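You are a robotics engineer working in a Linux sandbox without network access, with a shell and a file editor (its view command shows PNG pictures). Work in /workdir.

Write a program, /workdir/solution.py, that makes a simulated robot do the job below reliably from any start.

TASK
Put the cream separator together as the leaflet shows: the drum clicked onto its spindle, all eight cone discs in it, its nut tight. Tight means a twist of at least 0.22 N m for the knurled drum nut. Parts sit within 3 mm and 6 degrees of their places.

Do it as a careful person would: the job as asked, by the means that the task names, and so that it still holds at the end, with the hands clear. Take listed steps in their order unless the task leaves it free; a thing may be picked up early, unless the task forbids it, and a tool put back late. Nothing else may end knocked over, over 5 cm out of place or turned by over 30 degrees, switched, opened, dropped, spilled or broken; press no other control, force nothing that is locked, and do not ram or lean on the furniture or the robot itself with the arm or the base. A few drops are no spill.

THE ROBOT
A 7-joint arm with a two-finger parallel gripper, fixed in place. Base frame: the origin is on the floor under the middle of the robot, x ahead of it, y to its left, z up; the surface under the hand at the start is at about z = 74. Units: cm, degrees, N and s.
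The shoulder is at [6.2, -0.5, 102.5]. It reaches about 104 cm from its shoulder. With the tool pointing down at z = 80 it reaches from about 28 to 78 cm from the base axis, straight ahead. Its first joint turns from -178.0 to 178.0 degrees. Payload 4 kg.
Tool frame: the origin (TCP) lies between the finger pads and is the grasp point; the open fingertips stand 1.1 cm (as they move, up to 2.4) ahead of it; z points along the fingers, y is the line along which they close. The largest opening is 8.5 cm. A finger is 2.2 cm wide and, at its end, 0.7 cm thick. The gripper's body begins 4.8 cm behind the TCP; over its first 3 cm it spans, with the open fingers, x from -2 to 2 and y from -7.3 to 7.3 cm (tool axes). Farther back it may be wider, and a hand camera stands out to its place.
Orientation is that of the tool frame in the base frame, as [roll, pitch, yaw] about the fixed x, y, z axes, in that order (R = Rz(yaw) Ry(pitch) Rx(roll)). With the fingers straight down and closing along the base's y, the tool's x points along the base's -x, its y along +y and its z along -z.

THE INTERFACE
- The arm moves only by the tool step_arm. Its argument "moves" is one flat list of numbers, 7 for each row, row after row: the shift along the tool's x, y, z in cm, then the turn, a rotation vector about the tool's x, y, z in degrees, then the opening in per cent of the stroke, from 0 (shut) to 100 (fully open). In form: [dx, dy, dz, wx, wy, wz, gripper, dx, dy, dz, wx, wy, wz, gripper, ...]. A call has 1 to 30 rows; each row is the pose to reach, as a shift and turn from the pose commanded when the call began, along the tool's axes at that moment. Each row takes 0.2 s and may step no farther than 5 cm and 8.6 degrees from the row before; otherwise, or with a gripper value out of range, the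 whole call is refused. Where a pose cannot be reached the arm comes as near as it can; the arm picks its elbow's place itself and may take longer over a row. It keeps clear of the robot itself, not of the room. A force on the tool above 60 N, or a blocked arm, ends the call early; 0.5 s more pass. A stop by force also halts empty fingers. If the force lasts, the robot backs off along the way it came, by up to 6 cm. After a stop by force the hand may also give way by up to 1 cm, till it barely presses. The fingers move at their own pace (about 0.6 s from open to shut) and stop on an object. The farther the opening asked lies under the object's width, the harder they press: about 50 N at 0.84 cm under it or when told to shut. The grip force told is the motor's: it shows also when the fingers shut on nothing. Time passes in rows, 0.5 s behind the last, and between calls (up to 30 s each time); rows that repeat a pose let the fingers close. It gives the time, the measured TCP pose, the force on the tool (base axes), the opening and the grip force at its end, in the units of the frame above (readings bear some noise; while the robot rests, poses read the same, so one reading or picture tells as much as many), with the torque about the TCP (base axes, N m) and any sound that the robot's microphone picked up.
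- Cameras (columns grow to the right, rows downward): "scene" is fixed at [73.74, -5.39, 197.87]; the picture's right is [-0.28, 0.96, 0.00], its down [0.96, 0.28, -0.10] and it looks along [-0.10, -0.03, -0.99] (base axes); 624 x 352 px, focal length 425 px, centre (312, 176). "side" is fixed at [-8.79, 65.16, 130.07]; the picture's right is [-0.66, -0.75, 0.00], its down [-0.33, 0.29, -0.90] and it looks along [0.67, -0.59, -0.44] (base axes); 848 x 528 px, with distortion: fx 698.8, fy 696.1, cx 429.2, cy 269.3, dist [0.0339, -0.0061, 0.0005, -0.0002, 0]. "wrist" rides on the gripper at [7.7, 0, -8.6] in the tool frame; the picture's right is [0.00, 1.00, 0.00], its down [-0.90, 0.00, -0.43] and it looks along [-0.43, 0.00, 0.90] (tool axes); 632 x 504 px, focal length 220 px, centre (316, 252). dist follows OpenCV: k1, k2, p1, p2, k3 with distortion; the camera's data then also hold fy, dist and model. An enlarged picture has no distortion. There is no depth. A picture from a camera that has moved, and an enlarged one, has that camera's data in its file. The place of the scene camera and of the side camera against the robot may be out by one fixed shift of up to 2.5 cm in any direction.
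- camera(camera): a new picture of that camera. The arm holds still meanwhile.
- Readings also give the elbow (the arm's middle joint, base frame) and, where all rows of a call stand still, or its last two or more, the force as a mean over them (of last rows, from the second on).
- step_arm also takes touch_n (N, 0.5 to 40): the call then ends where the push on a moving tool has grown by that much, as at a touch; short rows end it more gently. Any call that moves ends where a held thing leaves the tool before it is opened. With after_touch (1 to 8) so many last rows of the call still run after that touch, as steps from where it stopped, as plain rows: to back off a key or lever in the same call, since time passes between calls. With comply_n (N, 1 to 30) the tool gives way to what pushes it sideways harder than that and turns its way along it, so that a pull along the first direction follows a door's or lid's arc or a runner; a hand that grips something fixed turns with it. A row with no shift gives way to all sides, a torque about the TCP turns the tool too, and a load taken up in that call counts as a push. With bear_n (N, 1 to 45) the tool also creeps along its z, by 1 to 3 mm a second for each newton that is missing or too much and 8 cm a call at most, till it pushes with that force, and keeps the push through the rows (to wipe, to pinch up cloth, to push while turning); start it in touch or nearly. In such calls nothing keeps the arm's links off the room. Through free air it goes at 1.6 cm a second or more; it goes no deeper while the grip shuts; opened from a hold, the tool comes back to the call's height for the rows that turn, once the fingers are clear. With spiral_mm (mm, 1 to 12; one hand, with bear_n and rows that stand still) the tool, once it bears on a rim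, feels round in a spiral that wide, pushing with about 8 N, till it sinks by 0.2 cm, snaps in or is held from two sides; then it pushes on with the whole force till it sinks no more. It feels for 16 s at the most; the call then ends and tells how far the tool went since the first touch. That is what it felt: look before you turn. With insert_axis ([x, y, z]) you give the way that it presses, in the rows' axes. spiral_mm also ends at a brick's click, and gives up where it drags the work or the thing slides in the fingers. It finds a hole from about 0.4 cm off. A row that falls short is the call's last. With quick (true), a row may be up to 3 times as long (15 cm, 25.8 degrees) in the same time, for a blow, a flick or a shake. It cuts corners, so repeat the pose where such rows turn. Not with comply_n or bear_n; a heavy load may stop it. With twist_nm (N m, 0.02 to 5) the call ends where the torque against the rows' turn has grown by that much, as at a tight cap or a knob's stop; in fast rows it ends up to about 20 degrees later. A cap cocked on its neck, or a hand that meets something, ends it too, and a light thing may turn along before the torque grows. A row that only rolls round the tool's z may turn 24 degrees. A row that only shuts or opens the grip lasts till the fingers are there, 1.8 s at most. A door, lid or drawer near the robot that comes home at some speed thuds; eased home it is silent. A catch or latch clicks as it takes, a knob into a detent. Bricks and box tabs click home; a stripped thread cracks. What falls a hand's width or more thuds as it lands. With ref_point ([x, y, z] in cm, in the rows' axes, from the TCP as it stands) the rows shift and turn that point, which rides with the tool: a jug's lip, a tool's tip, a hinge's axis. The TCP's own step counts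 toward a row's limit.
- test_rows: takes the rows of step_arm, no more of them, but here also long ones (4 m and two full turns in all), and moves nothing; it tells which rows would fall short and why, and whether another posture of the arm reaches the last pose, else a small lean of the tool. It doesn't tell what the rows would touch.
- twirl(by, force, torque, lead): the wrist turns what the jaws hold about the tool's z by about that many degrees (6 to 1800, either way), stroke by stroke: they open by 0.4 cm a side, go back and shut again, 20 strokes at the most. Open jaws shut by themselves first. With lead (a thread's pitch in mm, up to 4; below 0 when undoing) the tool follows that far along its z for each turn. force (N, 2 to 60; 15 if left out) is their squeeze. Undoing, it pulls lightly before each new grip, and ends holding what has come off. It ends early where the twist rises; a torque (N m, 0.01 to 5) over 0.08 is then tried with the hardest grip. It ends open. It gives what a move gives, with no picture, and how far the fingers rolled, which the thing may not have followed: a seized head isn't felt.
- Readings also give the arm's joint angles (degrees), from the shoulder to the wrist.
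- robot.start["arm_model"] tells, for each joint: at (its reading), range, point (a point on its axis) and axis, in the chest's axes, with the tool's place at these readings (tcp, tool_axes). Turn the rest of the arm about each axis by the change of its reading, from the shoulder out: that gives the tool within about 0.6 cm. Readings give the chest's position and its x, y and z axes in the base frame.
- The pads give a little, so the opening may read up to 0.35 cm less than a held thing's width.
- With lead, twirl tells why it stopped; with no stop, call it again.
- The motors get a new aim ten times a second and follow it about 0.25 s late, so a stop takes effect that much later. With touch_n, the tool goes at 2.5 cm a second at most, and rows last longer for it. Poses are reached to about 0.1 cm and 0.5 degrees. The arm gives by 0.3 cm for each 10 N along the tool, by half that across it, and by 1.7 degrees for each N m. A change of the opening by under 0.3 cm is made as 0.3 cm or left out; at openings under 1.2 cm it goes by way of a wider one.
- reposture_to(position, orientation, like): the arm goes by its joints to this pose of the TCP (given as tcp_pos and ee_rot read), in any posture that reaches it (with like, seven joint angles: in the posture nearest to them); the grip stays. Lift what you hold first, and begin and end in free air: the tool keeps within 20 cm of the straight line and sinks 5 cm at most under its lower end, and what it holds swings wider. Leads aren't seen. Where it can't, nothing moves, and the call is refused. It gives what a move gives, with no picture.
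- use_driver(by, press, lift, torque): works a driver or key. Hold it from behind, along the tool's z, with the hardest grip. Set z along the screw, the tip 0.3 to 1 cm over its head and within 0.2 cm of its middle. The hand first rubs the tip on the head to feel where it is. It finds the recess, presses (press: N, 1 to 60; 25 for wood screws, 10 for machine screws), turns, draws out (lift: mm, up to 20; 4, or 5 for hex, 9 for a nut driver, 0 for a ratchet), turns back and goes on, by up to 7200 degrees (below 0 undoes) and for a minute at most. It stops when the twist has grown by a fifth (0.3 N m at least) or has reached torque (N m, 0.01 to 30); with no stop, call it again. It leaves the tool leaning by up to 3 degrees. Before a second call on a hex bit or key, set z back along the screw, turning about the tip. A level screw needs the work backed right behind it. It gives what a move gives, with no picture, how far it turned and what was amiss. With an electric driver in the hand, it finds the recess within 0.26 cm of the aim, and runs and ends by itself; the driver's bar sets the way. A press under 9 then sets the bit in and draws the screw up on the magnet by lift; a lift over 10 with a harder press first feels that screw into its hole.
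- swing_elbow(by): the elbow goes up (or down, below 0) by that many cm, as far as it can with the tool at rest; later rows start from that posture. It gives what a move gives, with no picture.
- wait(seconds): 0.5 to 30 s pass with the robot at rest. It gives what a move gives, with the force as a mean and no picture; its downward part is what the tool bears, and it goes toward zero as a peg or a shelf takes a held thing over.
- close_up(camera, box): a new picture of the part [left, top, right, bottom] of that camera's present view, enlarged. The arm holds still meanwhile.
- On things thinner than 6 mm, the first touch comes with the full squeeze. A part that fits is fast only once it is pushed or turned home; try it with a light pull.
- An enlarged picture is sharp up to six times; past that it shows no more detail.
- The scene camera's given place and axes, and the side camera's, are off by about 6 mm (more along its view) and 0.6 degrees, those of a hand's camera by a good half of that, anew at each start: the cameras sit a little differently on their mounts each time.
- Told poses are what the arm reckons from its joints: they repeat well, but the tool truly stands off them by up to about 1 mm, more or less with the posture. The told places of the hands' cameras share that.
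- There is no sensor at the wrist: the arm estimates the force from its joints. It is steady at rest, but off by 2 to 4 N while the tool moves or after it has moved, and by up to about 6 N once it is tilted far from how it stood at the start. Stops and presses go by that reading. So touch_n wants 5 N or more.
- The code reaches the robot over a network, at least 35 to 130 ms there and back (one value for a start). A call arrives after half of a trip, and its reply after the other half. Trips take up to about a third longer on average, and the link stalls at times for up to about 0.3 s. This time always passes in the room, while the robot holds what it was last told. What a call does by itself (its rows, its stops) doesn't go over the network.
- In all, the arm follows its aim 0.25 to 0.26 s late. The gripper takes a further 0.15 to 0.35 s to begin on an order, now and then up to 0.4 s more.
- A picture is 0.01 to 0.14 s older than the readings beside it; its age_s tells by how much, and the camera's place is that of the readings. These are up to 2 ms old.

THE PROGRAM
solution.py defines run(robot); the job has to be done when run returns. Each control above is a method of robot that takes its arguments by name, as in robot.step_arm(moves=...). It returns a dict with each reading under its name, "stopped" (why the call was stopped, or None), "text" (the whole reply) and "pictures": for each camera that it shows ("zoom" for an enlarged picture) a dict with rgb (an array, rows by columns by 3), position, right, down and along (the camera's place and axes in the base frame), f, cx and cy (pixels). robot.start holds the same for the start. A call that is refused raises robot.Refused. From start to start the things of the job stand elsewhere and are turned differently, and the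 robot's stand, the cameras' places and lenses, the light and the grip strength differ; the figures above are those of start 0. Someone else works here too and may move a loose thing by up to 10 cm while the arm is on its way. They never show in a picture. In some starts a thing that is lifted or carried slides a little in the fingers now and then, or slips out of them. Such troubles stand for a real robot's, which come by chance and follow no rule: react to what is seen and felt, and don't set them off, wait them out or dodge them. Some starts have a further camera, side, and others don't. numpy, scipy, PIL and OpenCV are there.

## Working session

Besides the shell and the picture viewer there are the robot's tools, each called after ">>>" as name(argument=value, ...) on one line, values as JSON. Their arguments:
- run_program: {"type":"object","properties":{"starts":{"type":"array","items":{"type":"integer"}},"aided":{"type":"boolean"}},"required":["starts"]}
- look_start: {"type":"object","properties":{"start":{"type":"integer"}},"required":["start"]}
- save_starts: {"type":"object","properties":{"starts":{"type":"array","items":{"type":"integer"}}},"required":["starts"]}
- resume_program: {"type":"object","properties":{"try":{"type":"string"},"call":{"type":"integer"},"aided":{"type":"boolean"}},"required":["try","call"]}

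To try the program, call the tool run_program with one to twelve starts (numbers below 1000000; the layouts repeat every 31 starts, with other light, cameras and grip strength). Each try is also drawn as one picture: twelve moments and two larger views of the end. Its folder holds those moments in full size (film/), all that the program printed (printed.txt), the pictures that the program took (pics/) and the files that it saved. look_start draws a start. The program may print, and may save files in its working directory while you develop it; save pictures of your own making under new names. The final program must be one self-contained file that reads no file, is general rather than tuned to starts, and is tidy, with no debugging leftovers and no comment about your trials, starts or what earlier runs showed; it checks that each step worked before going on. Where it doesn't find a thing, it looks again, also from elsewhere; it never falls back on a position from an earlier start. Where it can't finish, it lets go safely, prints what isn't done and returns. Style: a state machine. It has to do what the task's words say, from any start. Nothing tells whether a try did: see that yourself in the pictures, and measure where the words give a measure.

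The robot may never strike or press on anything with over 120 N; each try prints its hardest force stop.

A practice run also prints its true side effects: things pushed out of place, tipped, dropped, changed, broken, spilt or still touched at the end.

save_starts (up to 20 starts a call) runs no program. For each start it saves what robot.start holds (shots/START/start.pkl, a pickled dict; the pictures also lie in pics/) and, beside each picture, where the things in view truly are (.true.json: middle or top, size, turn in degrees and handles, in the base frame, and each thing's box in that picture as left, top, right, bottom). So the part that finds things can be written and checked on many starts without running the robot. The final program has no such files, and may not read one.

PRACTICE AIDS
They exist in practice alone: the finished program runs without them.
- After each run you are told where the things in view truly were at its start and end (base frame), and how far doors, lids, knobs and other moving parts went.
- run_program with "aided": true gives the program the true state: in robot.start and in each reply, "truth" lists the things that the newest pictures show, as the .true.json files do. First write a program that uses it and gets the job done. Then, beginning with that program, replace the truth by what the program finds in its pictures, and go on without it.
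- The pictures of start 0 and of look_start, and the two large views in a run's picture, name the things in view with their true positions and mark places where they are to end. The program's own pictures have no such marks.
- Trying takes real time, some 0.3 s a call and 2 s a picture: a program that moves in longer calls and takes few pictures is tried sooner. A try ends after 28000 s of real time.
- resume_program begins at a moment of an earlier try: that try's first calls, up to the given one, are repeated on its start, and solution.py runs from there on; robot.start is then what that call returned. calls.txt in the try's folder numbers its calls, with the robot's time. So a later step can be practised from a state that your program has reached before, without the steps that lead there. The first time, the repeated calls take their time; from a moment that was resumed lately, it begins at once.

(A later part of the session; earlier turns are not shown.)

```bash
cd /workdir && cat src/p1_shapes.py
```

```text
"""Assembles the cream separator as its leaflet shows.

Every part is a body of revolution. The hand camera finds the parts by their round edges, measures
how each one sits in the fingers and checks where it ends up. Units: cm, degrees, N.
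"""
import itertools
from dataclasses import dataclass, field, replace
from enum import Enum, auto
from functools import lru_cache

import cv2
import numpy as np
from scipy import ndimage
from scipy.spatial.transform import Rotation

TABLE = 74.0
FULL_OPENING = 8.52
UP = np.array([0.0, 0.0, 1.0])
DOWN = np.diag([-1.0, 1.0, -1.0])


class Setback(Exception):
    """A step did not work; it may be tried again."""


# ---------------------------------------------------------------- geometry

def about_z(angle):
    c, s = np.cos(np.radians(angle)), np.sin(np.radians(angle))
    return np.array([[c, -s, 0], [s, c, 0], [0, 0, 1.0]])


def about_y(angle):
    c, s = np.cos(np.radians(angle)), np.sin(np.radians(angle))
    return np.array([[c, 0, s], [0, 1.0, 0], [-s, 0, c]])


def turn(vector):
    return Rotation.from_rotvec(vector, degrees=True).as_matrix()


def turn_vector(matrix):
    return Rotation.from_matrix(matrix).as_rotvec(degrees=True)


def unit(vector):
    return vector / np.maximum(np.linalg.norm(vector, axis=-1, keepdims=True), 1e-9)


def wrap(angle):
    return (angle + 180.0) % 360.0 - 180.0


def bearing(vector):
    return np.degrees(np.arctan2(vector[1], vector[0]))


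def angle_between(a, b):
    return np.degrees(np.arccos(np.clip(a @ b, -1, 1)))


def swing(a, b):
    """The shortest turn that takes direction a to direction b."""
    return turn(unit(np.cross(a, b)) * angle_between(a, b))


def circle(radius, height, angles):
    angles = np.radians(angles)
    return np.stack([radius * np.cos(angles), radius * np.sin(angles), np.full(len(angles), height)], 1)


@dataclass(frozen=True, eq=False)
class Pose:
    R: np.ndarray
    p: np.ndarray

    def __mul__(self, other):
        return Pose(self.R @ other.R, self.R @ other.p + self.p)

    @property
    def axis(self):
        return self.R[:, 2]

    @property
    def tilt(self):
        return angle_between(self.axis, UP)

    def inverse(self):
        return Pose(self.R.T, -self.R.T @ self.p)

    def to_world(self, points):
        return np.asarray(points) @ self.R.T + self.p

    def to_local(self, points):
        return (np.asarray(points) - self.p) @ self.R

    def shifted(self, shift):
        return Pose(self.R, self.p + shift)

    def raised(self, height):
        return self.shifted(height * UP)

    def spun(self, angle):
        return Pose(self.R @ about_z(angle), self.p)

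    def about(self, point):
        """The same turn, made about a point."""
        return self.shifted(point - self.R @ point)

    def gap(self, other):
        """Distance and angle to another pose."""
        return np.linalg.norm(other.p - self.p), np.linalg.norm(turn_vector(self.R.T @ other.R))

    def toward(self, other, share):
        return Pose(self.R @ turn(share * turn_vector(self.R.T @ other.R)), self.p + share * (other.p - self.p))


def upright(x, y, z, yaw=0.0):
    return Pose(about_z(yaw), np.array([x, y, z], float))


# ---------------------------------------------------------------- the parts

@dataclass(eq=False)
class Block:
    """A box that stands on the level of its pose."""
    pose: Pose
    size: tuple

    def corners(self):
        return self.pose.to_world(np.array(list(itertools.product((-0.5, 0.5), (-0.5, 0.5), (0, 1)))) * self.size)

    @property
    def top(self):
        return self.corners()[:, 2].max()

    def long_edges(self):
        """Points on the two upper edges that run along its x."""
        return self.pose.to_world(np.array(list(itertools.product(np.arange(-0.48, 0.5, 0.25 / self.size[0]), (-0.5, 0.5), [1]))) * self.size)

    def distance(self, points):
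        beyond = np.abs(self.pose.to_local(points) - self.size[2] / 2 * UP) - np.array(self.size) / 2
        return np.linalg.norm(np.maximum(beyond, 0), axis=-1) + np.minimum(beyond.max(-1), 0)


@dataclass(frozen=True)
class Grip:
    """Where the pads take a part: across it, or by its wall at a radius."""
    height: float           # of the place of contact over the part's foot
    width: float
    bite: float             # how far the fingertips reach past that place
    squeeze: float = 1.0    # how far under the width the jaws are driven
    radius: float = 0.0
    gap: float = 0.6        # between the part and each open finger
    corner: float = 0.0     # how far that place lies off the middle of a leaning pad, toward its lower corner
    leans: tuple = (0, 8, 16, 24, 32, 40)
    cost: float = 0.0       # more for a grip that is only a makeshift

    @property
    def open(self):
        return min(self.width + 2 * self.gap, FULL_OPENING)


@dataclass(eq=False)
class Nose:
    """What tells a part's heading: points that show a colour, and points beside them that do not."""
    colour: str
    on: np.ndarray
    beside: np.ndarray


@dataclass(eq=False)
class Shape:
    """A body of revolution, in (radius, height) pairs from the middle of its foot."""
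    name: str
    outline: list                                  # its section
    marks: list = field(default_factory=list)      # the round edges that show best from above
    rims: list = field(default_factory=list)       # further round edges
    flanks: list = field(default_factory=list)     # straight sides, whose silhouettes show
    colour: str = 'steel'
    patch: tuple = (0.0, 0.0)                      # a circle that shows the colour
    grips: list = field(default_factory=list)
    blocks: list = field(default_factory=list)     # what sticks out of it
    nose: Nose = None

    CELL = 0.04
    BORDER = 3.0

    def __post_init__(self):
        section = np.array(self.outline, float)
        self.radius, self.height = section.max(0)
        cells = np.zeros((int((self.height + 2 * self.BORDER) / self.CELL),
                          int((self.radius + self.BORDER) / self.CELL)), np.uint8)
        cv2.fillPoly(cells, [np.round((section + [0, self.BORDER]) / self.CELL).astype(np.int32)], 1)
        self.field = self.CELL * (ndimage.distance_transform_edt(cells == 0) - ndimage.distance_transform_edt(cells))
        self.skin = np.concatenate([circle(r, z, np.arange(0, 360, 30 if r > 2 else 90)) for r, z in self.hull()]
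                                   + [block.corners() for block in self.blocks])
        rows, cols = np.nonzero(cells)
        self.weight_height = np.average(rows, weights=cols) * self.CELL - self.BORDER
        self.foot = max(r for r, z in self.outline if z == 0)
        self.toppling = np.degrees(np.arctan2(self.foot, self.weight_height))
        self.reversible = np.allclose(sorted(self.outline), sorted((r, self.height - z) for r, z in self.outline))
        self.lying = self.tilt_on_its_side()

    @staticmethod
    def hull_sides(points):
        corners = cv2.convexHull(np.float32(points))[:, 0]
        return zip(corners, np.roll(corners, -1, 0))

    def hull(self):
        """Points round the section, 2 cm apart at most."""
        return [a + (b - a) * share for a, b in self.hull_sides(self.outline)
                for share in np.arange(0, 1, 1 / np.ceil(np.linalg.norm(b - a) / 2))]

    def tilt_on_its_side(self):
        """The tilt at which it lies most firmly on its side, or None."""
        margin, tilt = max(
            (min((weight - a) @ unit(b - a), (weight - b) @ unit(a - b)), 90 - np.degrees(np.arctan((b - a)[0] / (b - a)[1])))
            for a, b in self.hull_sides(self.outline + [(0, 0), (0, self.height)])
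            for weight in [np.array([0, self.weight_height])] if a[1] != b[1] and min(a[0], b[0]) > 0)
        return tilt if margin > 0.3 else None

    def rests(self):
        """The poses in which it can rest on a level at z = 0: upright, on its side and upside down."""
        tilts = [0] + [self.lying] * (self.lying is not None) + [180] * (not self.reversible)
        turns = [about_y(tilt) @ about_z(180) for tilt in tilts]
        return [Pose(R, -(self.skin @ R[2]).min() * UP) for R in turns]

    def attitudes(self):
        """Turns that point its axis in all directions, most finely in those in which it lies on a level."""
        rings = [(tilt, 15) for tilt in range(0, 91 if self.reversible else 181, 15)] + [(self.lying or 0, 6)]
        return [about_z(yaw) @ about_y(tilt) for tilt, step in rings
                for yaw in np.linspace(0, 360, int(360 * np.sin(np.radians(tilt)) / step) + 1, endpoint=False)]

    def distance(self, points):
        """Signed distance of points, given in the part's frame, from its surface."""
        rows = (points[..., 2] + self.BORDER) / self.CELL
        cols = np.hypot(points[..., 0], points[..., 1]) / self.CELL
        near_rows = np.clip(rows, 0, self.field.shape[0] - 1)
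        near_cols = np.minimum(cols, self.field.shape[1] - 1)
        beyond = self.CELL * np.hypot(rows - near_rows, cols - near_cols)
        distance = self.field[np.rint(near_rows).astype(int), np.rint(near_cols).astype(int)] + 0.9 * beyond
        return np.min([distance] + [block.distance(points) for block in self.blocks], axis=0)


def leans(least, most):
    return tuple(range(least, most + 1, 8))


def seat_lip(top):
    """The stepped rim of a stacking part, from its outer wall over to its inner wall."""
    return [(6.05, top - 0.9), (6.72, top - 0.9), (6.72, top), (6.42, top), (6.26, top - 0.28),
            (6.26, top - 0.8), (5.7, top - 0.8)]


def channel(colour, floor):
    """A spout's channel, as an obstacle and as a sign of its heading."""
    def strips(*sides):
        return np.array([(x, y, floor + 0.6) for x in np.arange(7.5, 10.3, 0.4) for y in sides])
    return dict(blocks=[Block(upright(8.3, 0, floor), (4.6, 2.0, 1.2))],
                nose=Nose(colour, strips(-0.9, -0.6, -0.2, 0.2, 0.6, 0.9), strips(-2, -1.6, -1.3, 1.3, 1.6, 2)))


def cone_disc(top):
    return [(0.86, top), (1.24, top), (1.38, top - 0.14), (1.38, 1.72), (2.72, 0.35), (2.72, 0), (2.3, 0), (0.86, 1.5)]


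HOUSING = Shape(
    'housing',
    [(0, 0), (7.55, 0), (7.55, 1), (6.8, 6), (6.8, 10.32), (6.42, 10.32), (6.26, 10.05), (6.26, 9.5), (5.6, 9.5),
     (5.6, 6), (1.1, 6), (1.1, 6.28), (0.5, 6.28), (0.5, 7.72), (0.36, 7.86), (0, 7.86)],
    marks=[(6.8, 10.32), (5.6, 9.5), (1.1, 6.28)], rims=[(0.36, 7.86)], colour='ivory', patch=(5.9, 9.5),
    blocks=[Block(upright(0, 0, 0, 90), (18.8, 2.3, 0.6))],
    nose=Nose('red', *(np.concatenate([circle(6.85, z, angles) for z in (6.9, 7.3, 7.7, 8.1)])
                       for angles in (np.arange(-37, 38, 2), np.r_[-57:-38:2, 39:58:2]))))
DRUM = Shape(
    'drum base',
    [(0, 1.9), (0.55, 1.9), (0.55, 0), (1.35, 0), (1.35, 1.8), (3.15, 1.8), (3.15, 0), (3.55, 0), (3.55, 2.4),
     (2.8, 2.4), (2.8, 2.85), (2.3, 2.85), (1.2, 4.6), (0.78, 4.6), (0.78, 11.7), (0.58, 11.7), (0.58, 12.48),
     (0.48, 12.6), (0, 12.6)],
    marks=[(3.55, 2.4), (2.8, 2.85), (2.3, 2.85), (1.2, 4.6)], rims=[(3.55, 0), (0.78, 11.7), (0.48, 12.6)],
    flanks=[((3.55, 0), (3.55, 2.4)), ((2.3, 2.85), (1.2, 4.6)), ((0.78, 4.6), (0.78, 11.7))], patch=(3.2, 2.4),
    grips=[Grip(8.5, 1.56, 1.5, leans=leans(0, 16)), Grip(7.2, 1.56, 1.0, leans=leans(26, 106)),
           Grip(6.2, 1.56, 0.8, gap=0.5, leans=leans(50, 106), cost=1)])
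RING = Shape(
    'rubber ring', [(2.98, 0), (3.55, 0), (3.55, 0.5), (2.98, 0.5)],
    marks=[(3.55, 0.5), (2.98, 0.5)], rims=[(3.55, 0), (2.98, 0)], colour='red', patch=(3.27, 0.5),
    grips=[Grip(0.25, 0.75, 0.4, radius=3.24, gap=0.35, corner=0.5, leans=(36, 40, 44)),
           Grip(0.32, 0.7, 0.2, radius=3.26, gap=0.35, leans=leans(0, 24), cost=2)])
DISC = Shape(
    'cone disc', cone_disc(2.2),
    marks=[(0.86, 2.2), (1.23, 2.18), (2.7, 0.35)], rims=[(2.7, 0)], flanks=[((2.7, 0.35), (1.38, 1.72))],
    patch=(1.9, 1.2),
    grips=[Grip(0.17, 5.44, 0.55, squeeze=0.9), Grip(1.9, 2.76, 0.2, squeeze=0.7, leans=leans(0, 16), cost=2),
           Grip(0.17, 5.44, 0.5, squeeze=0.9, leans=leans(52, 180), cost=1)])
NECKED = Shape(
    'necked disc', cone_disc(3.7),
    marks=[(0.86, 3.7), (1.26, 3.68), (2.72, 0.33)], rims=[(2.72, 0)],
    flanks=[((2.72, 0.35), (1.38, 1.72)), ((1.38, 1.72), (1.38, 3.56))], colour='red', patch=(2.1, 1.0),
    grips=[Grip(2.8, 2.76, 0.8, squeeze=0.5), Grip(3.0, 2.76, 0.4, squeeze=0.5, leans=leans(48, 112), cost=1),
           Grip(0.17, 5.44, 0.5, squeeze=0.9, leans=leans(52, 180), cost=2)])
HOOD = Shape(
    'drum hood', [(3.1, 0), (3.4, 0), (3.4, 5.3), (1.8, 7.48), (1.8, 8.8), (1.48, 8.8), (1.48, 7.2), (3.1, 5.1)],
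    marks=[(1.8, 8.8), (1.48, 8.8), (3.4, 5.3)], rims=[(1.8, 7.48), (3.4, 0)],
    flanks=[((3.4, 0), (3.4, 5.3)), ((3.4, 5.3), (1.8, 7.48))], patch=(1.64, 8.8),
    grips=[Grip(8.2, 3.6, 0.55), Grip(4.0, 6.8, 0.9, leans=leans(36, 180), cost=1)])
NUT = Shape(
    'drum nut', [(0.64, 0), (1.9, 0), (1.9, 1.28), (0.64, 1.28)],
    marks=[(1.9, 1.28), (0.64, 1.28)], rims=[(1.9, 0), (0.64, 0)], colour='brass', patch=(1.3, 1.28),
    grips=[Grip(0.75, 3.8, 0.5), Grip(0.64, 3.8, 0.4, leans=leans(26, 90), cost=1)])
MILK = Shape(
    'milk spout', [(5.7, 0), (6.05, 0)] + seat_lip(8.4) + [(5.7, 5.5), (2.28, 7.4), (2.28, 7.1), (5.7, 5.2)],
    marks=[(6.72, 8.4), (5.7, 7.6), (2.28, 7.4)], rims=[(6.05, 0)], flanks=[((6.05, 0), (6.05, 7.5))],
    colour='blue', patch=(3.6, 6.7), grips=[Grip(7.6, 1.02, 0.9, radius=6.21, leans=leans(0, 64))], **channel('blue', 5.3))
CREAM = Shape(
    'cream spout', [(2.28, 0), (6.05, 0)] + seat_lip(3.6) + [(5.7, 0.3), (2.28, 0.3)],
    marks=[(6.72, 3.6), (5.7, 2.8), (2.28, 0.28)], rims=[(6.05, 0)], colour='yellow', patch=(3.6, 0.3),
    grips=[Grip(2.8, 1.02, 1.3, radius=6.21, leans=leans(0, 56))], **channel('yellow', 0.9))
CHAMBER = Shape(
    'float chamber',
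    [(0, 0), (6.05, 0)] + seat_lip(3.8) + [(5.7, 0.3), (2.94, 0.3), (2.94, 1), (2.66, 1), (2.66, 0.3), (0, 0.3)],
    marks=[(6.72, 3.8), (6.08, 3.02), (2.94, 1)], rims=[(2.66, 1), (6.05, 0)], colour='white', patch=(4.0, 0.3),
    grips=[Grip(3.0, 1.02, 1.3, radius=6.21, leans=leans(0, 56))])
FLOAT = Shape(
    'float', [(0, 0), (2.2, 0), (2.4, 0.2), (2.4, 2), (2.2, 2.2), (0, 2.2)],
    marks=[(2.4, 2.0)], rims=[(2.2, 2.2), (2.4, 0.2)], flanks=[((2.4, 0.2), (2.4, 2))],
    colour='orange', patch=(1.2, 2.2),
    grips=[Grip(1.5, 4.8, 0.5, squeeze=0.4), Grip(1.3, 4.8, 0.4, squeeze=0.4, leans=leans(26, 90), cost=1)])
TANK = Shape(
    'milk tank',
    [(0, 0), (6.05, 0), (6.05, 1), (8.22, 4), (8.22, 8.5), (7.92, 8.5), (7.92, 4.09), (5.82, 1.17), (5.8, 0.3),
     (1.03, 0.3), (1.03, 1.95), (0.79, 2.04), (0.6, 1.7), (0.6, 0.3), (0, 0.3)],
    marks=[(8.22, 8.48), (7.92, 8.47), (1.03, 1.92)], rims=[(7.92, 4.09), (5.82, 1.17), (0.79, 2.04)],
    colour='white', patch=(3.0, 0.3), grips=[Grip(7.2, 0.5, 1.8, radius=8.05, gap=0.8, leans=leans(0, 64))])
PLUG = Shape(
    'plug', [(0, 0), (0.4, 0), (0.52, 0.2), (0.52, 7), (1.1, 7), (1.1, 9.02), (0.9, 9.2), (0, 9.2)],
    marks=[(1.1, 9.02)], rims=[(0.9, 9.2), (1.1, 7)], flanks=[((1.1, 7), (1.1, 9.02)), ((0.52, 2.4), (0.52, 7))],
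    colour='green', patch=(0.45, 9.2), grips=[Grip(8.1, 2.2, 1.1), Grip(8.0, 2.2, 0.25, leans=leans(28, 84), cost=2)])

# The heights over the table at which the parts stand on the board.
BOARD_TOP = 0.8
ON_BOARD = {RING: 1.8, DISC: 2.0, NECKED: 2.0, PLUG: BOARD_TOP}
PEG = Shape('peg', [(0, 0), (1.23, 0), (1.23, 3.65), (0.78, 3.65), (0.78, 4.3), (0, 4.3)])
PLUG_HOLDER = Shape('plug holder', [(0, 0), (1.2, 0), (1.2, 3), (0, 3)])
RAIL, RAIL_OFFSET = (7.7, 0.5, 1.8), 1.75
TABLE_WIDTH = 130.0
IVORY = np.array([1.04, 1.0, 0.96])     # the housing's colour, without its brightness
LEAFLET_WIDTH, LEAFLET_LENGTH, LEAFLET_LEAN = 42.4, 30.6, 30.0


@dataclass(eq=False)
class Body:
    """A part in a place. A spout's channel and the housing's label lie along its x."""
    shape: Shape
    pose: Pose

    @property
    def middle(self):
        return self.pose.to_world([0, 0, self.shape.height / 2])

    @property
    def top(self):
        return self.pose.to_world(self.shape.skin)[:, 2].max()

    def distance(self, points):
        return self.shape.distance(self.pose.to_local(points))


# ---------------------------------------------------------------- the hand

def fingertip(opening):
    """How far the fingertips stand ahead of the TCP."""
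    return np.sqrt(5.75 ** 2 - (3.7 - (FULL_OPENING - opening) / 2) ** 2) - 3.3


@lru_cache(maxsize=64)
def hand_balls(opening):
    """The fingers and the rest of the hand, as two arrays of balls (x, y, z, radius) in the tool frame."""
    tip, half = fingertip(opening), opening / 2
    crank = np.radians(40.06 - 6.9) - np.arcsin((half - 0.56) / 5.75)
    crank_end = np.array([3.06 + 3.17 * np.cos(crank), -8.35 + 3.17 * np.sin(crank)])
    knuckle, heel = np.array([half + 2.3, tip - 5.0]), np.array([half + 0.76, tip - 4.45])
    fingers, rest = [], []
    for side in (-1, 1):
        for x, back in itertools.product((-0.75, 0, 0.75), (0.35, 1.0, 1.7, 2.4, 3.1)):
            fingers.append((x, side * (half + 0.35), tip - back, 0.35))
            fingers.append((x, side * (half + 0.3 + 0.2 * back), tip - back, 0.35))
        for a, b, wide, radius in ((crank_end, knuckle, 0.6, 0.75), (knuckle, heel, 0.6, 0.75),
                                   (heel, np.array([1.32, -7.75]), 1.35, 0.55)):
            for x, (y, z) in itertools.product((-wide, wide), np.linspace(a, b, 5)):
                rest.append((x, side * y, z, radius))
    rest += [(0, y, -6.4, 1.6) for y in (-1.5, 0, 1.5)]
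    rest += [(*point, 1.3) for point in circle(2.6, -9.1, np.arange(0, 360, 45))]
    rest += [(0, 0, z, 4.2) for z in np.arange(-12.5, -29, -3)] + [(0, y, -31, 4.6) for y in (-2, 2)]
    rest += [(-4.4, y, z, 1.4) for y in (-0.7, 0.7) for z in (-9.5, -11, -12.5)]
    rest += [(8.5, 0, -9.9, 2.1), (5.6, 0, -11.6, 0.9)] + [(6.4, y, -16, 2.0) for y in (-3, 0, 3)]
    return np.array(fingers), np.array(rest)
```

```bash
cd /workdir && cat src/p2_vision.py
```

```text
# ---------------------------------------------------------------- pictures

def told_camera(data):
    left, _, right = np.linalg.svd(np.array([data['right'], data['down'], data['along']], float).T)
    return Pose(left @ right, np.array(data['position'], float))


def tool_pose(reply):
    return Pose(Rotation.from_euler('xyz', reply['ee_rot'], degrees=True).as_matrix(), np.array(reply['tcp_pos'], float))


class Mount:
    """Where the hand camera sits on the tool: as told, and how far it truly stands off that."""

    def __init__(self, reading, picture):
        self.told = tool_pose(reading).inverse() * told_camera(picture)
        self.error = Pose(np.eye(3), np.zeros(3))
        self.gains = np.ones(3, np.float32)     # what takes the cast out of its colours

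    @property
    def pose(self):
        return self.told * self.error


class Picture:
    """A picture of the hand camera."""

    def __init__(self, data, mount, opening):
        self.mount = mount
        self.hand = told_camera(data) * mount.told.inverse()
        self.rgb = np.asarray(data['rgb'])[..., :3]
        self.smooth = cv2.GaussianBlur(self.rgb.astype(np.float32), (0, 0), 1.0)
        self.f = data['f']
        self.centre = np.array([data['cx'], data['cy']]) - 0.5
        self.size = np.array(self.rgb.shape[1::-1])
        self.free = self.free_of_hand(opening)

    @property
    def camera(self):
        return self.hand * self.mount.pose

    def pixels(self, seen):
        return self.centre + self.f * seen[..., :2] / np.maximum(seen[..., 2:], 0.1)

    def project(self, points):
        return self.pixels(self.camera.to_local(points))

    def free_of_hand(self, opening):
        """The mask of the pixels that the fingers leave free."""
        free = np.ones(self.rgb.shape[:2], np.uint8)
        balls = np.concatenate(hand_balls(opening))
        balls = np.concatenate([balls[balls[:, 2] > -8], [(0, y, -6.5, 1.5) for y in np.arange(-6, 6.1)]])
        seen = self.mount.pose.to_local(balls[:, :3])
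        for pixel, depth, radius in zip(self.pixels(seen), seen[:, 2], balls[:, 3]):
            if depth > 1:
                cv2.circle(free, tuple(int(v) for v in pixel), int(self.f * (radius + 0.22) / depth) + 1, 0, -1)
        free[:3], free[-3:], free[:, :3], free[:, -3:] = 0, 0, 0, 0
        return free

    def shows(self, pixels):
        return self.lookup(self.free, pixels) > 0

    def lookup(self, image, pixels):
        at = np.clip(np.rint(pixels), 0, self.size - 1).astype(int)
        return image[at[..., 1], at[..., 0]]

    def sample(self, pixels):
        """Colours at a two-dimensional array of pixel positions."""
        pixels = pixels.astype(np.float32)
        return cv2.remap(self.smooth, pixels[..., 0], pixels[..., 1], cv2.INTER_LINEAR, borderMode=cv2.BORDER_REPLICATE)

    def colours(self, pixels):
        return self.sample(pixels) * self.mount.gains

    def unhidden(self, points, bodies):
        """Which of the points are in view, with the bodies in the way."""
        return self.shows(self.project(points)) & in_sight(points, self.camera.p, bodies)


def in_sight(points, eye, bodies):
    """Which of the points none of the bodies hides from an eye."""
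    seen = np.ones(len(points), bool)
    rays = points[:, None] + unit(eye - points)[:, None] * (0.2 * 1.09 ** np.arange(52))[:, None]
    for body in bodies:
        if np.linalg.norm(rays[::4, ::4] - body.middle, axis=2).min() < body.shape.radius + body.shape.height:
            seen &= body.distance(rays).min(1) > -0.07
    return seen


def edge_field(image, floor):
    """Edge strength (0 to 1) and direction, as the cosine and sine of twice its angle."""
    gx, gy = (cv2.Sobel(image, cv2.CV_32F, *order, scale=0.125) for order in ((1, 0), (0, 1)))
    xx, yy, xy = (gx * gx).sum(2), (gy * gy).sum(2), (gx * gy).sum(2)
    total = xx + yy + floor ** 2
    return (xx - yy) / total, 2 * xy / total


def model_edges(body, eye, spacing=0.25):
    """Points on a body's round edges and silhouettes as seen from the point eye, and their directions."""
    shape, points, directions = body.shape, [], []
    for radius, height in shape.marks + shape.rims:
        count = int(np.clip(2 * np.pi * radius / spacing, 20, 80))
        angles = np.arange(count) * 360 / count
        points.append(circle(radius, height, angles))
        directions.append(circle(1, 0, angles + 90))
    local = body.pose.to_local(eye)
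    for (r0, z0), (r1, z1) in shape.flanks:
        cosine = (r0 + (r1 - r0) * (local[2] - z0) / (z1 - z0)) / max(np.hypot(*local[:2]), 1e-6)
        if abs(cosine) < 0.95:
            sides = bearing(local) + np.degrees(np.arccos(cosine)) * np.array([-1, 1])
            for a, b in zip(circle(r0, z0, sides), circle(r1, z1, sides)):
                shares = np.linspace(0.1, 0.9, max(3, int((z1 - z0) / spacing)))
                points.append(a + shares[:, None] * (b - a))
                directions.append(np.tile(unit(b - a), (len(shares), 1)))
    return body.pose.to_world(np.concatenate(points)), np.concatenate(directions) @ body.pose.R.T


def edge_normals(picture, points, directions):
    along = unit(picture.project(points + 0.01 * directions) - picture.project(points))
    return along[..., ::-1] * [1, -1]


def visible_edges(picture, body, others=(), spacing=0.25):
    """The model's edge points that are in view, with their normals in the picture."""
    points, directions = model_edges(body, picture.camera.p, spacing)
    seen = picture.unhidden(points, [body, *others])
    return points[seen], edge_normals(picture, points, directions)[seen]


def in_view(picture, body, others):
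    """The share of a body's main edges that the picture should show."""
    points = body.pose.to_world(np.concatenate([circle(*mark, np.arange(0, 360, 20)) for mark in body.shape.marks]))
    return picture.unhidden(points, others).mean()


def find_edges(picture, points, normals, reach):
    """The offset in pixels of the likeliest edge along each normal, and its weight (0 to 1)."""
    steps = np.arange(-np.ceil(reach) - 2, np.ceil(reach) + 2.1, 0.5)
    lines = picture.project(points)[:, None] + steps[:, None] * normals[:, None]
    aside = 1.5 * (normals[:, ::-1] * [1, -1])[:, None]
    colours = (picture.sample(lines - aside) + picture.sample(lines) + picture.sample(lines + aside)) / 3
    slope = np.linalg.norm(colours[:, 2:] - colours[:, :-2], axis=2)
    before, here, after = slope[:, :-2], slope[:, 1:-1], slope[:, 2:]
    peak = (here >= before) & (here > after) & (here > 1.5)
    strength = here / (here + 6)
    best = np.argmax(peak * strength * np.exp(-(steps[2:-2] / (reach + 1)) ** 2), axis=1)
    at = np.arange(len(points)), best
    fine = 0.25 * (before[at] - after[at]) / np.minimum(before[at] - 2 * here[at] + after[at], -1e-6)
    return steps[2:-2][best] + np.clip(fine, -0.25, 0.25), peak[at] * strength[at]


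@dataclass
class Fit:
    body: Body
    support: float      # the share of the model's edges that the pictures bear out
    count: int          # how many edge points were in view
    quality: float      # how sharply and how closely they do so, less where there are few


def fit(body, pictures, slack, others=(), reach=0.4, free_mount=False):
    """Moves a body until its edges lie on those of the pictures.

    slack tells how far it may be off: along its x, y and z, and about its x and y.
    With free_mount the camera's place on the tool is corrected as well.
    """
    first, mount = body.pose, pictures[0].mount
    pivot = Pose(np.eye(3), np.array([0, 0, np.mean([z for _, z in body.shape.marks])]))
    first_error = mount.error
    spread = np.array([*slack, *([0.5] * 3 + [0.6] * 3 if free_mount else [])], float)

    def poses(state):
        pose = first * pivot * Pose(turn([*state[3:5], 0]), state[:3]) * pivot.inverse()
        return pose, first_error * Pose(turn(state[8:]), state[5:8]) if free_mount else first_error

    state = np.zeros(len(spread))
    for width in np.geomspace(reach, 0.05, 6):
        pose, mount.error = poses(state)
        body = Body(body.shape, pose)
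        found = []
        for picture in pictures:
            points, normals = visible_edges(picture, body, others)
            if len(points) >= 8:
                scale = picture.f / picture.camera.to_local(body.middle)[2]
                offsets, weights = find_edges(picture, points, normals, max(2.0, width * scale))
                targets = picture.project(points) + offsets[:, None] * normals
                found.append((picture, pose.to_local(points), normals, targets, weights, max(scale, 15.0)))
        if not found:
            return Fit(body, 0.0, 0, 0.0)

        def misses(trial):
            trial_pose, error = poses(trial)
            return np.concatenate([
                ((picture.pixels((picture.hand * mount.told * error).to_local(trial_pose.to_world(local))) - targets)
                 * normals).sum(1) / scale for picture, local, normals, targets, _, scale in found])

        weights = np.concatenate([entry[4] for entry in found])
        for _ in range(3):
            miss = misses(state)
            slopes = np.stack([(misses(state + step) - miss) / 1e-3 for step in 1e-3 * np.eye(len(state))], 1)
            trust = weights / (1 + (miss / (0.5 * width)) ** 2) / (0.1 + width) ** 2
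            state -= np.linalg.solve(slopes.T @ (trust[:, None] * slopes) + np.diag(spread ** -2),
                                     slopes.T @ (trust * miss) + state / spread ** 2)
    miss = np.abs(misses(state))
    pose, mount.error = poses(state)
    return Fit(Body(body.shape, pose), np.mean((miss < 0.06) & (weights > 0.25)), len(miss),
               np.sum(weights * np.exp(-(miss / 0.05) ** 2)) / (len(miss) + 10))


def agreement(picture, points, normals, blur):
    """How well the picture shows edges with these normals at the points, give or take so many cm."""
    depth = picture.camera.to_local(points.reshape(-1, 3).mean(0))[2]
    cosine, sine = blurred_field(picture, blur * picture.f / max(depth, 5.0))
    pixels, nx, ny = picture.project(points), normals[..., 0], normals[..., 1]
    return picture.lookup(cosine, pixels) * (nx * nx - ny * ny) + picture.lookup(sine, pixels) * 2 * nx * ny


def shift_scores(body, pictures, shifts, others, blur):
    """How well a body's edges show (0 to 1) at each of the shifts."""
    total, count = np.zeros(len(shifts)), 0
    for picture in pictures:
        points, normals = visible_edges(picture, body, others, spacing=0.5)
        if len(points) >= 8:
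            total += agreement(picture, points + shifts[:, None], normals, blur).sum(1)
            count += len(points)
    return total / max(count, 1)


def best_shift(body, pictures, shifts, others=(), blur=0.12):
    """A body at the shift at which its edges show best, and its score."""
    scores = shift_scores(body, pictures, shifts, others, blur)
    return Body(body.shape, body.pose.shifted(shifts[np.argmax(scores)])), scores.max()


def likeliest(trials, pictures, others, blur, count):
    """The best few guesses from pairs of a body and the shifts at which it is tried."""
    guesses = []
    for body, shifts in trials:
        scores = shift_scores(body, pictures, shifts, others, blur)
        for _ in range(3):
            best = np.argmax(scores)
            guesses.append((scores[best], Body(body.shape, body.pose.shifted(shifts[best]))))
            scores[np.linalg.norm(shifts - shifts[best], axis=1) < 3 * blur] = -1
    chosen = []
    for _, guess in sorted(guesses, key=lambda entry: -entry[0]):
        if len(chosen) < count and sum(np.linalg.norm(guess.middle - other.middle) < 3 * blur for other in chosen) < 2:
            chosen.append(guess)
    return chosen


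def best_fits(guesses, pictures, slack, others=(), reach=0.3):
    """The fits that start from the guesses, the best first."""
    fits = sorted((fit(guess, pictures, slack, others, reach) for guess in guesses), key=lambda found: -found.quality)
    fits[:2] = [max(found, fit(found.body, pictures, slack, others, 0.2), key=lambda entry: entry.quality) for found in fits[:2]]
    return sorted(fits, key=lambda found: -found.quality)


def line_up(body, pictures):
    """Shifts a body, and the camera on the tool, so that several pictures roughly agree on its place."""
    mount, rows, shifts = pictures[0].mount, [], []
    for picture in pictures:
        camera = picture.camera
        sight = body.middle - camera.p
        across = camera.R[:2, :2] - np.outer(sight[:2], camera.R[2, :2]) / sight[2]
        rows.append(np.c_[np.eye(2), -across])
        shifts.append((best_shift(body, [picture], level_shifts(2.0, 0.1))[0].pose.p - body.pose.p)[:2])
    solution = np.linalg.lstsq(np.concatenate(rows), np.concatenate(shifts), rcond=None)[0]
    mount.error = mount.error * upright(*solution[2:], 0)
    return Body(body.shape, body.pose.shifted([*solution[:2], 0]))


def blurred_field(picture, width):
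    """The picture's edge field, spread over so many pixels."""
    width = max(1, int(round(width)))
    cache = picture.__dict__.setdefault('fields', {})
    if width not in cache:
        parts = edge_field(picture.smooth, 3.0)
        cache[width] = [cv2.GaussianBlur(part, (0, 0), width) * picture.free * max(1.0, width / 2) for part in parts]
    return cache[width]


def level_shifts(reach, step):
    steps = np.arange(-reach, reach + step / 2, step)
    return np.array([(x, y, 0.0) for x in steps for y in steps if np.hypot(x, y) <= reach + step / 2])
```

```bash
cd /workdir && cat src/p3_survey.py
```

```text
# ---------------------------------------------------------------- finding the parts

def hue_and_saturation(colours):
    hsv = cv2.cvtColor(np.float32(colours).reshape(1, -1, 3) / 255, cv2.COLOR_RGB2HSV).reshape(np.shape(colours))
    return hsv[..., 0], hsv[..., 1]


def has_colour(colours, name):
    """Which of the colours pass for the named one."""
    hue, spread, palest, deepest = {
        'red': (7, 16, 0.42, 1), 'orange': (20, 12, 0.32, 1), 'yellow': (40, 14, 0.35, 1), 'brass': (36, 18, 0.25, 1),
        'green': (115, 45, 0.25, 1), 'blue': (210, 18, 0.42, 1), 'wood': (29, 14, 0.15, 0.55),
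        'ivory': (40, 180, 0, 0.33), 'white': (0, 180, 0, 0.25), 'steel': (0, 180, 0, 0.4)}[name]
    hues, saturation = hue_and_saturation(colours)
    return (np.abs(wrap(hues - hue)) <= spread) & (saturation >= palest) & (saturation <= deepest)


def colours_at(points, pictures, bodies):
    """The colours of those points that are in view."""
    return np.concatenate([picture.colours(picture.project(points[None]))[0, picture.unhidden(points, bodies)]
                           for picture in pictures])


def colour_match(body, pictures, others=()):
    """The share of a body's patch that shows in its colour; 1 if too little of it is in view to tell."""
    colours = colours_at(body.pose.to_world(circle(*body.shape.patch, np.arange(0, 360, 10))), pictures, [body, *others])
    return has_colour(colours, body.shape.colour).mean() if len(colours) >= 6 else 1.0


def headed(body, pictures, others=()):
    """The body spun to the heading that its nose's colour and its block's edges show, and how clearly (0 to 1)."""
    nose, block = body.shape.nose, body.shape.blocks[0]
    poses = [body.pose.spun(spin) for spin in np.arange(0, 360, 0.75)]
    bodies = [Body(replace(body.shape, blocks=[]), body.pose), *others]
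    directions = np.stack([(pose * block.pose).R[:, 0] for pose in poses])[:, None]

    def share(local, measure):
        points, total, count = np.stack([pose.to_world(local) for pose in poses]), 0.0, 10
        for picture in pictures:
            seen = picture.unhidden(points.reshape(-1, 3), bodies).reshape(points.shape[:2])
            total, count = total + (seen * measure(picture, points)).sum(1), count + seen.sum(1)
        return total / count

    def coloured(picture, points):
        return has_colour(picture.colours(picture.project(points)), nose.colour)

    def edged(picture, points):
        return agreement(picture, points, edge_normals(picture, points, directions), 0.1)

    scores = (share(nose.on, coloured) - 0.7 * share(nose.beside, coloured) + 2 * share(block.long_edges(), edged)) / 3
    scores = ndimage.gaussian_filter1d(scores, 1.0, mode='wrap')
    return Body(body.shape, poses[np.argmax(scores)]), scores.max()


def tint(colours):
    """A colour without its brightness."""
    logs = np.log(colours + 8.0)
    return logs - logs.mean(-1, keepdims=True)


class Plan:
    """A raster over a stretch of the table, with the pictures that show it. Rows run along x, columns along y."""

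    CELL = 0.2

    def __init__(self, pictures, low, high):
        self.pictures, self.low = pictures, np.array(low, float)
        self.xy = np.stack(np.meshgrid(*(np.arange(a, b, self.CELL) for a, b in zip(low, high)), indexing='ij'), -1)

    def view(self, picture, z):
        """A picture laid onto the level z, and the mask of what it covers."""
        camera = picture.camera
        pixels = picture.pixels((self.xy @ camera.R[:2] + (z * UP - camera.p) @ camera.R).astype(np.float32))
        return picture.colours(pixels), picture.shows(pixels)

    def at(self, image, points):
        cells = np.rint((np.asarray(points)[..., :2] - self.low) / self.CELL).astype(int)
        cells = np.clip(cells, 0, np.array(image.shape[:2]) - 1)
        return image[cells[..., 0], cells[..., 1]]

    def round_mean(self, image, radius, weight=np.ones_like):
        """For each cell, the mean of an image along a circle round it, weighted by twice the bearing."""
        steps = np.arange(-int(radius / self.CELL) - 3, int(radius / self.CELL) + 4) * self.CELL
        rows, cols = np.meshgrid(steps, steps, indexing='ij')
        ring = np.exp(-0.5 * ((np.hypot(rows, cols) - radius) / 0.14) ** 2)
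        kernel = ring / ring.sum() * weight(2 * np.arctan2(rows, cols))
        return cv2.filter2D(np.float32(image), -1, np.float32(kernel), borderType=cv2.BORDER_CONSTANT)

    def standing(self, shape, z):
        """The likely places of a part that stands upright at the level z, with their scores, the best first."""
        total, weight, best = 0.0, 0.0, 0.0
        for picture in self.pictures:
            score = 0.0
            for radius, height in shape.marks:
                image, covered = self.view(picture, z + height)
                for part, wave in zip(edge_field(image, 3.0), (np.cos, np.sin)):
                    score = score + self.round_mean(part * covered, radius, wave) / len(shape.marks)
            image, covered = self.view(picture, z + shape.patch[1])
            share = self.round_mean(covered, shape.radius)
            coloured = self.round_mean(has_colour(image, shape.colour) & covered, shape.patch[0])
            score = score / np.maximum(share, 0.7) * np.minimum(1, 0.2 + 2 * coloured)
            total, weight, best = total + score * share, weight + share, np.maximum(best, score)
        scores = (best + total / np.maximum(weight, 0.7)) / 2
        peaks = np.argwhere((scores == ndimage.maximum_filter(scores, 15)) & (scores > 0.3))
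        return sorted(((Body(shape, upright(*self.xy[row, col], z)), scores[row, col]) for row, col in peaks),
                      key=lambda entry: -entry[1])

    def shown(self, test, z):
        """The cells of the level z whose colour passes a test in at least one picture."""
        views = (self.view(picture, z) for picture in self.pictures)
        return np.any([test(image) & covered for image, covered in views], axis=0)

    def nearest(self, test, z):
        """The same, in the picture taken nearest to each cell, and for each cell that picture's number."""
        views = [self.view(picture, z) for picture in self.pictures]
        numbers = np.argmin([np.linalg.norm(self.xy - picture.camera.p[:2], axis=-1) + 1e3 * ~covered
                             for picture, (_, covered) in zip(self.pictures, views)], axis=0)
        return np.choose(numbers, [test(image) for image, _ in views]), numbers

    def blobs(self, mask, trim=0.6):
        """The connected parts of a mask, as arrays of places, the largest first."""
        mask = cv2.morphologyEx(np.uint8(mask), cv2.MORPH_OPEN, np.ones((round(trim / self.CELL),) * 2))
        labels, _ = ndimage.label(mask)
        found = [self.xy[box][labels[box] == k + 1] for k, box in enumerate(ndimage.find_objects(labels))]
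        return sorted(found, key=len, reverse=True)


def is_smooth(image, slope=3.0):
    return np.hypot(*edge_field(image, slope)) < 0.6


def table_test(colour):
    """A test for the parts of an image that look like the bare table of this colour."""
    def test(image):
        brighter = np.maximum(0, np.log((image.sum(-1) + 1) / colour.sum()) - 0.2)
        return is_smooth(image) & (np.linalg.norm(tint(image) - tint(colour), axis=-1) + 0.5 * brighter < 0.17)
    return test


def rectangle(places):
    """The smallest rectangle round places: its pose on the table, with x along its short side, and its sides."""
    middle, sides, yaw = cv2.minAreaRect(np.float32(places))
    return upright(*middle, TABLE, yaw + 90 * (sides[0] > sides[1])), sorted(sides)


def find_leaflet(places):
    """The leaning leaflet, from the places of the table that it hides."""
    corners = cv2.approxPolyDP(cv2.convexHull(np.float32(places)), 1.0, True)[:, 0]
    sides = [(a, b) for a, b in zip(corners, np.roll(corners, -1, 0)) if (a + b)[0] / 2 < places[:, 0].mean()]
    a, b = sorted(max(sides, key=lambda side: abs(side[1][1] - side[0][1])), key=lambda end: end[1])
    foot = upright(*(a + b) / 2, TABLE, bearing(b - a) - 90)
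    width = LEAFLET_WIDTH + 2 + abs(np.linalg.norm(b - a) - LEAFLET_WIDTH)
    return Block(foot * Pose(about_y(LEAFLET_LEAN), np.zeros(3)) * upright(10, 0, 0), (20, width, LEAFLET_LENGTH))


def resting_slack(body):
    """How far a body that rests on something may be off, along its own axes and about them."""
    lying = body.shape.lying and abs(body.pose.tilt - body.shape.lying) < 2 and abs(body.pose.R[2, 1]) < 0.1
    return (0.1, 0.5, 0.5, 5, 0.7) if lying else (0.5, 0.5, 0.3, 3, 3)


class Scene:
    """What is known of the table and the things on it."""

    def __init__(self):
        self.stack = []         # the housing and the parts that are in place
        self.loose = []
        self.fixtures = []      # the board with its pegs, and the leaflet
        self.board = None
        self.racks = []         # the kinds of parts that the board has racks for, and the racks' places
        self.plan = None
        self.top = None         # the plan's cells that lie on the table
        self.bare = None        # those that some picture shows with nothing on them

    def things(self, but=None):
        return [thing for thing in self.stack + self.loose + self.fixtures if thing is not but]

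    def bodies(self, but=None):
        return [body for body in self.stack + self.loose if body is not but]

    def floor(self, point):
        on_board = self.board is not None and self.board.distance(np.array([*point[:2], TABLE + 0.4])) < 0
        return TABLE + BOARD_TOP * on_board

    def lay_out(self, pictures):
        """Maps the table from pictures that cover it."""
        self.plan = plan = Plan(pictures, (20, -84), (104, 84))
        image, covered = plan.view(pictures[len(pictures) // 2], TABLE)
        ahead = covered & (plan.xy[..., 0] > 42) & (plan.xy[..., 1] < 10)
        self.bare = plan.shown(table_test(np.median(image[ahead], axis=0)), TABLE)
        places, *others = plan.blobs(self.bare, 1.6)
        for blob in others:
            joined = np.concatenate([places, blob])
            if len(blob) * Plan.CELL ** 2 > 350 and rectangle(joined)[1][1] < TABLE_WIDTH + 4:
                places = joined
        pose, sides = rectangle(places)
        self.top = np.all(np.abs((plan.xy - pose.p[:2]) @ pose.R[:2, :2]) < np.array(sides) / 2 - 0.3, axis=-1)
        self.top &= plan.shown(lambda view: True, TABLE)

    def unexplained(self, things, margin):
        """The cells of the table that are covered by something else than these things."""
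        covered = self.top & ~self.bare
        places = self.plan.xy[covered]
        heights = TABLE + np.array([0.4, 2, 4, 8])
        points = np.stack([np.c_[places, np.full(len(places), z)] for z in heights])
        for thing in things:
            near = thing.distance(points).min(0) < margin
            if isinstance(thing, Body) and thing.pose.tilt < 20:
                near |= np.linalg.norm(places - thing.pose.p[:2], axis=1) < thing.shape.radius
            points, places = points[:, ~near], places[~near]
        left = np.zeros_like(covered)
        left[tuple(np.rint((places - self.plan.low) / Plan.CELL).astype(int).T)] = True
        return left

    def strays(self):
        """The stretches of the table and the board on which edges show that belong to nothing known."""
        plan = self.plan
        edges, numbers = plan.nearest(lambda image: ~is_smooth(image, 9.0), TABLE + 0.4)
        points = np.dstack([plan.xy, np.full(edges.shape, TABLE + 0.4)])
        flat_board = Block(self.board.pose.raised(-5), (*self.board.size[:2], 10))
        edges &= ndimage.binary_erosion(self.top, iterations=4) & (np.abs(flat_board.distance(points)) > 1.0)
        sights = np.array([picture.camera.p for picture in plan.pictures])[numbers[edges]] - points[edges]
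        rays = points[edges] + sights / sights[:, 2:] * np.r_[0:6:1.0, 6:34:2.0][:, None, None]
        left = np.arange(rays.shape[1])
        for thing in self.things(but=self.board):
            left = left[thing.distance(rays[:, left]).min(0) > 0.9]
        strays = np.zeros_like(edges)
        strays[tuple(np.argwhere(edges)[left].T)] = True
        return plan.blobs(ndimage.binary_closing(strays, iterations=7), 0.6)

    def has_room(self, body):
        """Whether a body that was made out can be where it seems to be."""
        inside = Pose(body.pose.R, body.middle).to_world(0.6 * (body.shape.skin - body.shape.height / 2 * UP))
        return self.plan.at(self.top, body.middle) and all(
            np.linalg.norm((other.middle - body.middle)[:2]) > 0.8 * max(other.shape.radius, body.shape.radius)
            and other.distance(inside).min() > 0 for other in self.bodies())

    def level(self, shape, point):
        """The height at which a part would stand at a point: on its rack, on the board or on the table."""
        if self.board is None or self.is_racked(shape, point):
            return TABLE + ON_BOARD.get(shape, 0.0)
        return self.floor(point)

    def find_standing(self, shape, count):
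        """Adds up to so many upright parts of a kind to the loose things."""
        levels = {TABLE + level for level in (ON_BOARD.get(shape, 0.0), 0.0, BOARD_TOP)} if count else ()
        guesses = sorted((entry for level in levels for entry in self.plan.standing(shape, level)), key=lambda entry: -entry[1])
        for guess, score in guesses:
            if count > 0 and score > 0.45 and guess.pose.p[2] == self.level(shape, guess.pose.p) and self.has_room(guess):
                found = fit(guess, self.plan.pictures, (0.4, 0.4, 0.4, 1, 1), self.bodies())
                if found.support > 0.45:
                    body = Body(shape, upright(*found.body.pose.p[:2], guess.pose.p[2]))
                    self.loose.append(headed(body, self.plan.pictures, self.bodies())[0] if shape.nose else body)
                    count -= 1

    def find_fixtures(self):
        """Finds the board, what the parts stand on there, and the leaflet."""
        plan, aside = self.plan, [body for body in self.bodies() if body.shape not in ON_BOARD]
        wood = plan.shown(lambda image: has_colour(image, 'wood'), TABLE + BOARD_TOP) & self.unexplained(aside, 1.0)
        discs = np.array([body.pose.p for body in self.loose if body.shape is DISC])
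        blobs = [blob for blob in plan.blobs(wood, 1.4) if len(blob) > 2000]
        if not blobs or not len(discs):
            raise Setback('the board with the discs was not found')
        pose, sides = rectangle(min(blobs, key=lambda blob: np.linalg.norm(blob.mean(0) - discs.mean(0)[:2])))
        self.board = Block(pose, (*sides, BOARD_TOP))
        self.fixtures = [self.board]
        self.racks = [(body.shape, body.pose.p) for body in self.loose if body.shape in ON_BOARD]
        for body in self.loose:
            foot = Pose(pose.R, np.array([*body.pose.p[:2], TABLE]))
            body.pose = body.pose.raised(self.level(body.shape, foot.p) - body.pose.p[2])
            if body.shape in (DISC, NECKED):
                self.fixtures.append(Body(PEG, foot))
            elif body.shape is RING:
                self.fixtures += [Block(foot * upright(0, side * RAIL_OFFSET, 0), RAIL) for side in (-1, 1)]
            elif body.shape is PLUG:
                self.fixtures.append(Body(PLUG_HOLDER, foot))
        hidden = plan.blobs(self.unexplained(self.things(), 1.5), 2.0)
        if hidden and len(hidden[0]) * Plan.CELL ** 2 > 150:
            self.fixtures.append(find_leaflet(hidden[0]))

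    def find_fallen(self, shapes):
        """Looks for these parts, however they rest, wherever something unknown covers the table."""
        pictures, blobs = self.plan.pictures, self.strays()[:4] if shapes else []
        fits = [found for shape in set(shapes) for blob in blobs if len(blob) * Plan.CELL ** 2 > 0.5 * shape.radius ** 2
                for found in self.resting(shape, blob, pictures) if found.count > 40 and found.support > 0.3]
        for found in sorted(fits, key=lambda found: -found.support):
            body = found.body
            if body.shape in shapes and self.has_room(body) and colour_match(body, pictures, self.bodies()) > 0.3:
                self.loose.append(body)
                shapes.remove(body.shape)

    def resting(self, shape, places, pictures):
        """The best fit of each way in which a part may rest on the given places."""
        middle, others = places.mean(0), self.bodies()
        reach = min(np.linalg.norm(places - middle, axis=1).max(), 5.0)
        shifts = level_shifts(reach, 0.25)
        for rest in shape.rests():
            tries = []
            for yaw in np.arange(0, 360, 6) if 1 < rest.tilt < 179 else [0]:
                body = Body(shape, upright(0, 0, self.floor(middle), yaw) * rest)
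                body = Body(shape, body.pose.shifted([*(middle - body.middle[:2]), 0]))
                tries.append(best_shift(body, pictures, shifts, others, blur=0.15))
            body = max(tries, key=lambda entry: entry[1])[0]
            yield fit(body, pictures, resting_slack(body), others)

    def heights(self, plan, things):
        """How high the things or the table reach in each cell of a plan."""
        heights = np.full(plan.xy.shape[:2], TABLE)
        for thing in things:
            for z in np.arange(TABLE + 0.2, thing.top + 0.1, 0.3):
                points = np.dstack([plan.xy, np.full(heights.shape, z)])
                if thing.distance(points[::8, ::8]).min() < 1.3:
                    heights[(thing.distance(points) < 0.05) & (heights < z)] = z
        return heights

    def find_near(self, shape, point, reach, pictures, but=None):
        """The best fit of a part that lies, in any way and on anything, within reach of a point; or None."""
        size, others = reach + shape.radius + shape.height / 2, self.bodies(but)
        plan = Plan(pictures, point[:2] - size, point[:2] + size)
        surfaces = self.heights(plan, [self.board]), self.heights(plan, self.things(but))
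        blur = 0.06 + 0.045 * max(shape.radius, shape.height / 2)
        places, trials = level_shifts(reach, 1.4 * blur), []
        for R in shape.attitudes():
            skin = (shape.skin - shape.height / 2 * UP) @ R.T
            low, high = ((plan.at(surface, point + places[:, None] + 0.9 * skin) - skin[:, 2]).max(1) for surface in surfaces)
            middles = np.r_[np.c_[places[:, :2], low], np.c_[places[:, :2], high][high > low + 0.4]] + point * [1, 1, 0]
            trials.append((Body(shape, Pose(R, point - shape.height / 2 * R[:, 2])), middles - point))
        guesses = [guess for guess in likeliest(trials, pictures, (), blur, 24) if not self.is_known(guess, but)]
        for found in best_fits(guesses[:14], pictures, (0.6, 0.6, 0.6, 10, 10), others, reach=2.5 * blur):
            if found.count > 60 and not self.is_known(found.body, but) and colour_match(found.body, pictures, others) > 0.3:
                return found
        return None

    def is_known(self, body, but):
        return any(other.shape is body.shape and np.linalg.norm(other.middle - body.middle) < 0.45 for other in self.bodies(but))

    def grounded(self, body):
        """A body's pose, made exact if it seems to rest on the table or the board."""
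        for rest in body.shape.rests():
            pose = upright(0, 0, self.floor(body.middle), bearing(body.pose.axis)) * rest
            pose = Pose(swing(body.pose.axis, pose.axis) @ body.pose.R, pose.p)
            shift = body.middle - Body(body.shape, pose).middle
            if angle_between(pose.axis, body.pose.axis) < 3.5 and abs(shift[2]) < 0.35:
                return pose.shifted(shift * [1, 1, 0])
        return body.pose

    def is_racked(self, shape, point):
        return any(kind is shape and np.linalg.norm((rack - point)[:2]) < 1.2 for kind, rack in self.racks)
```

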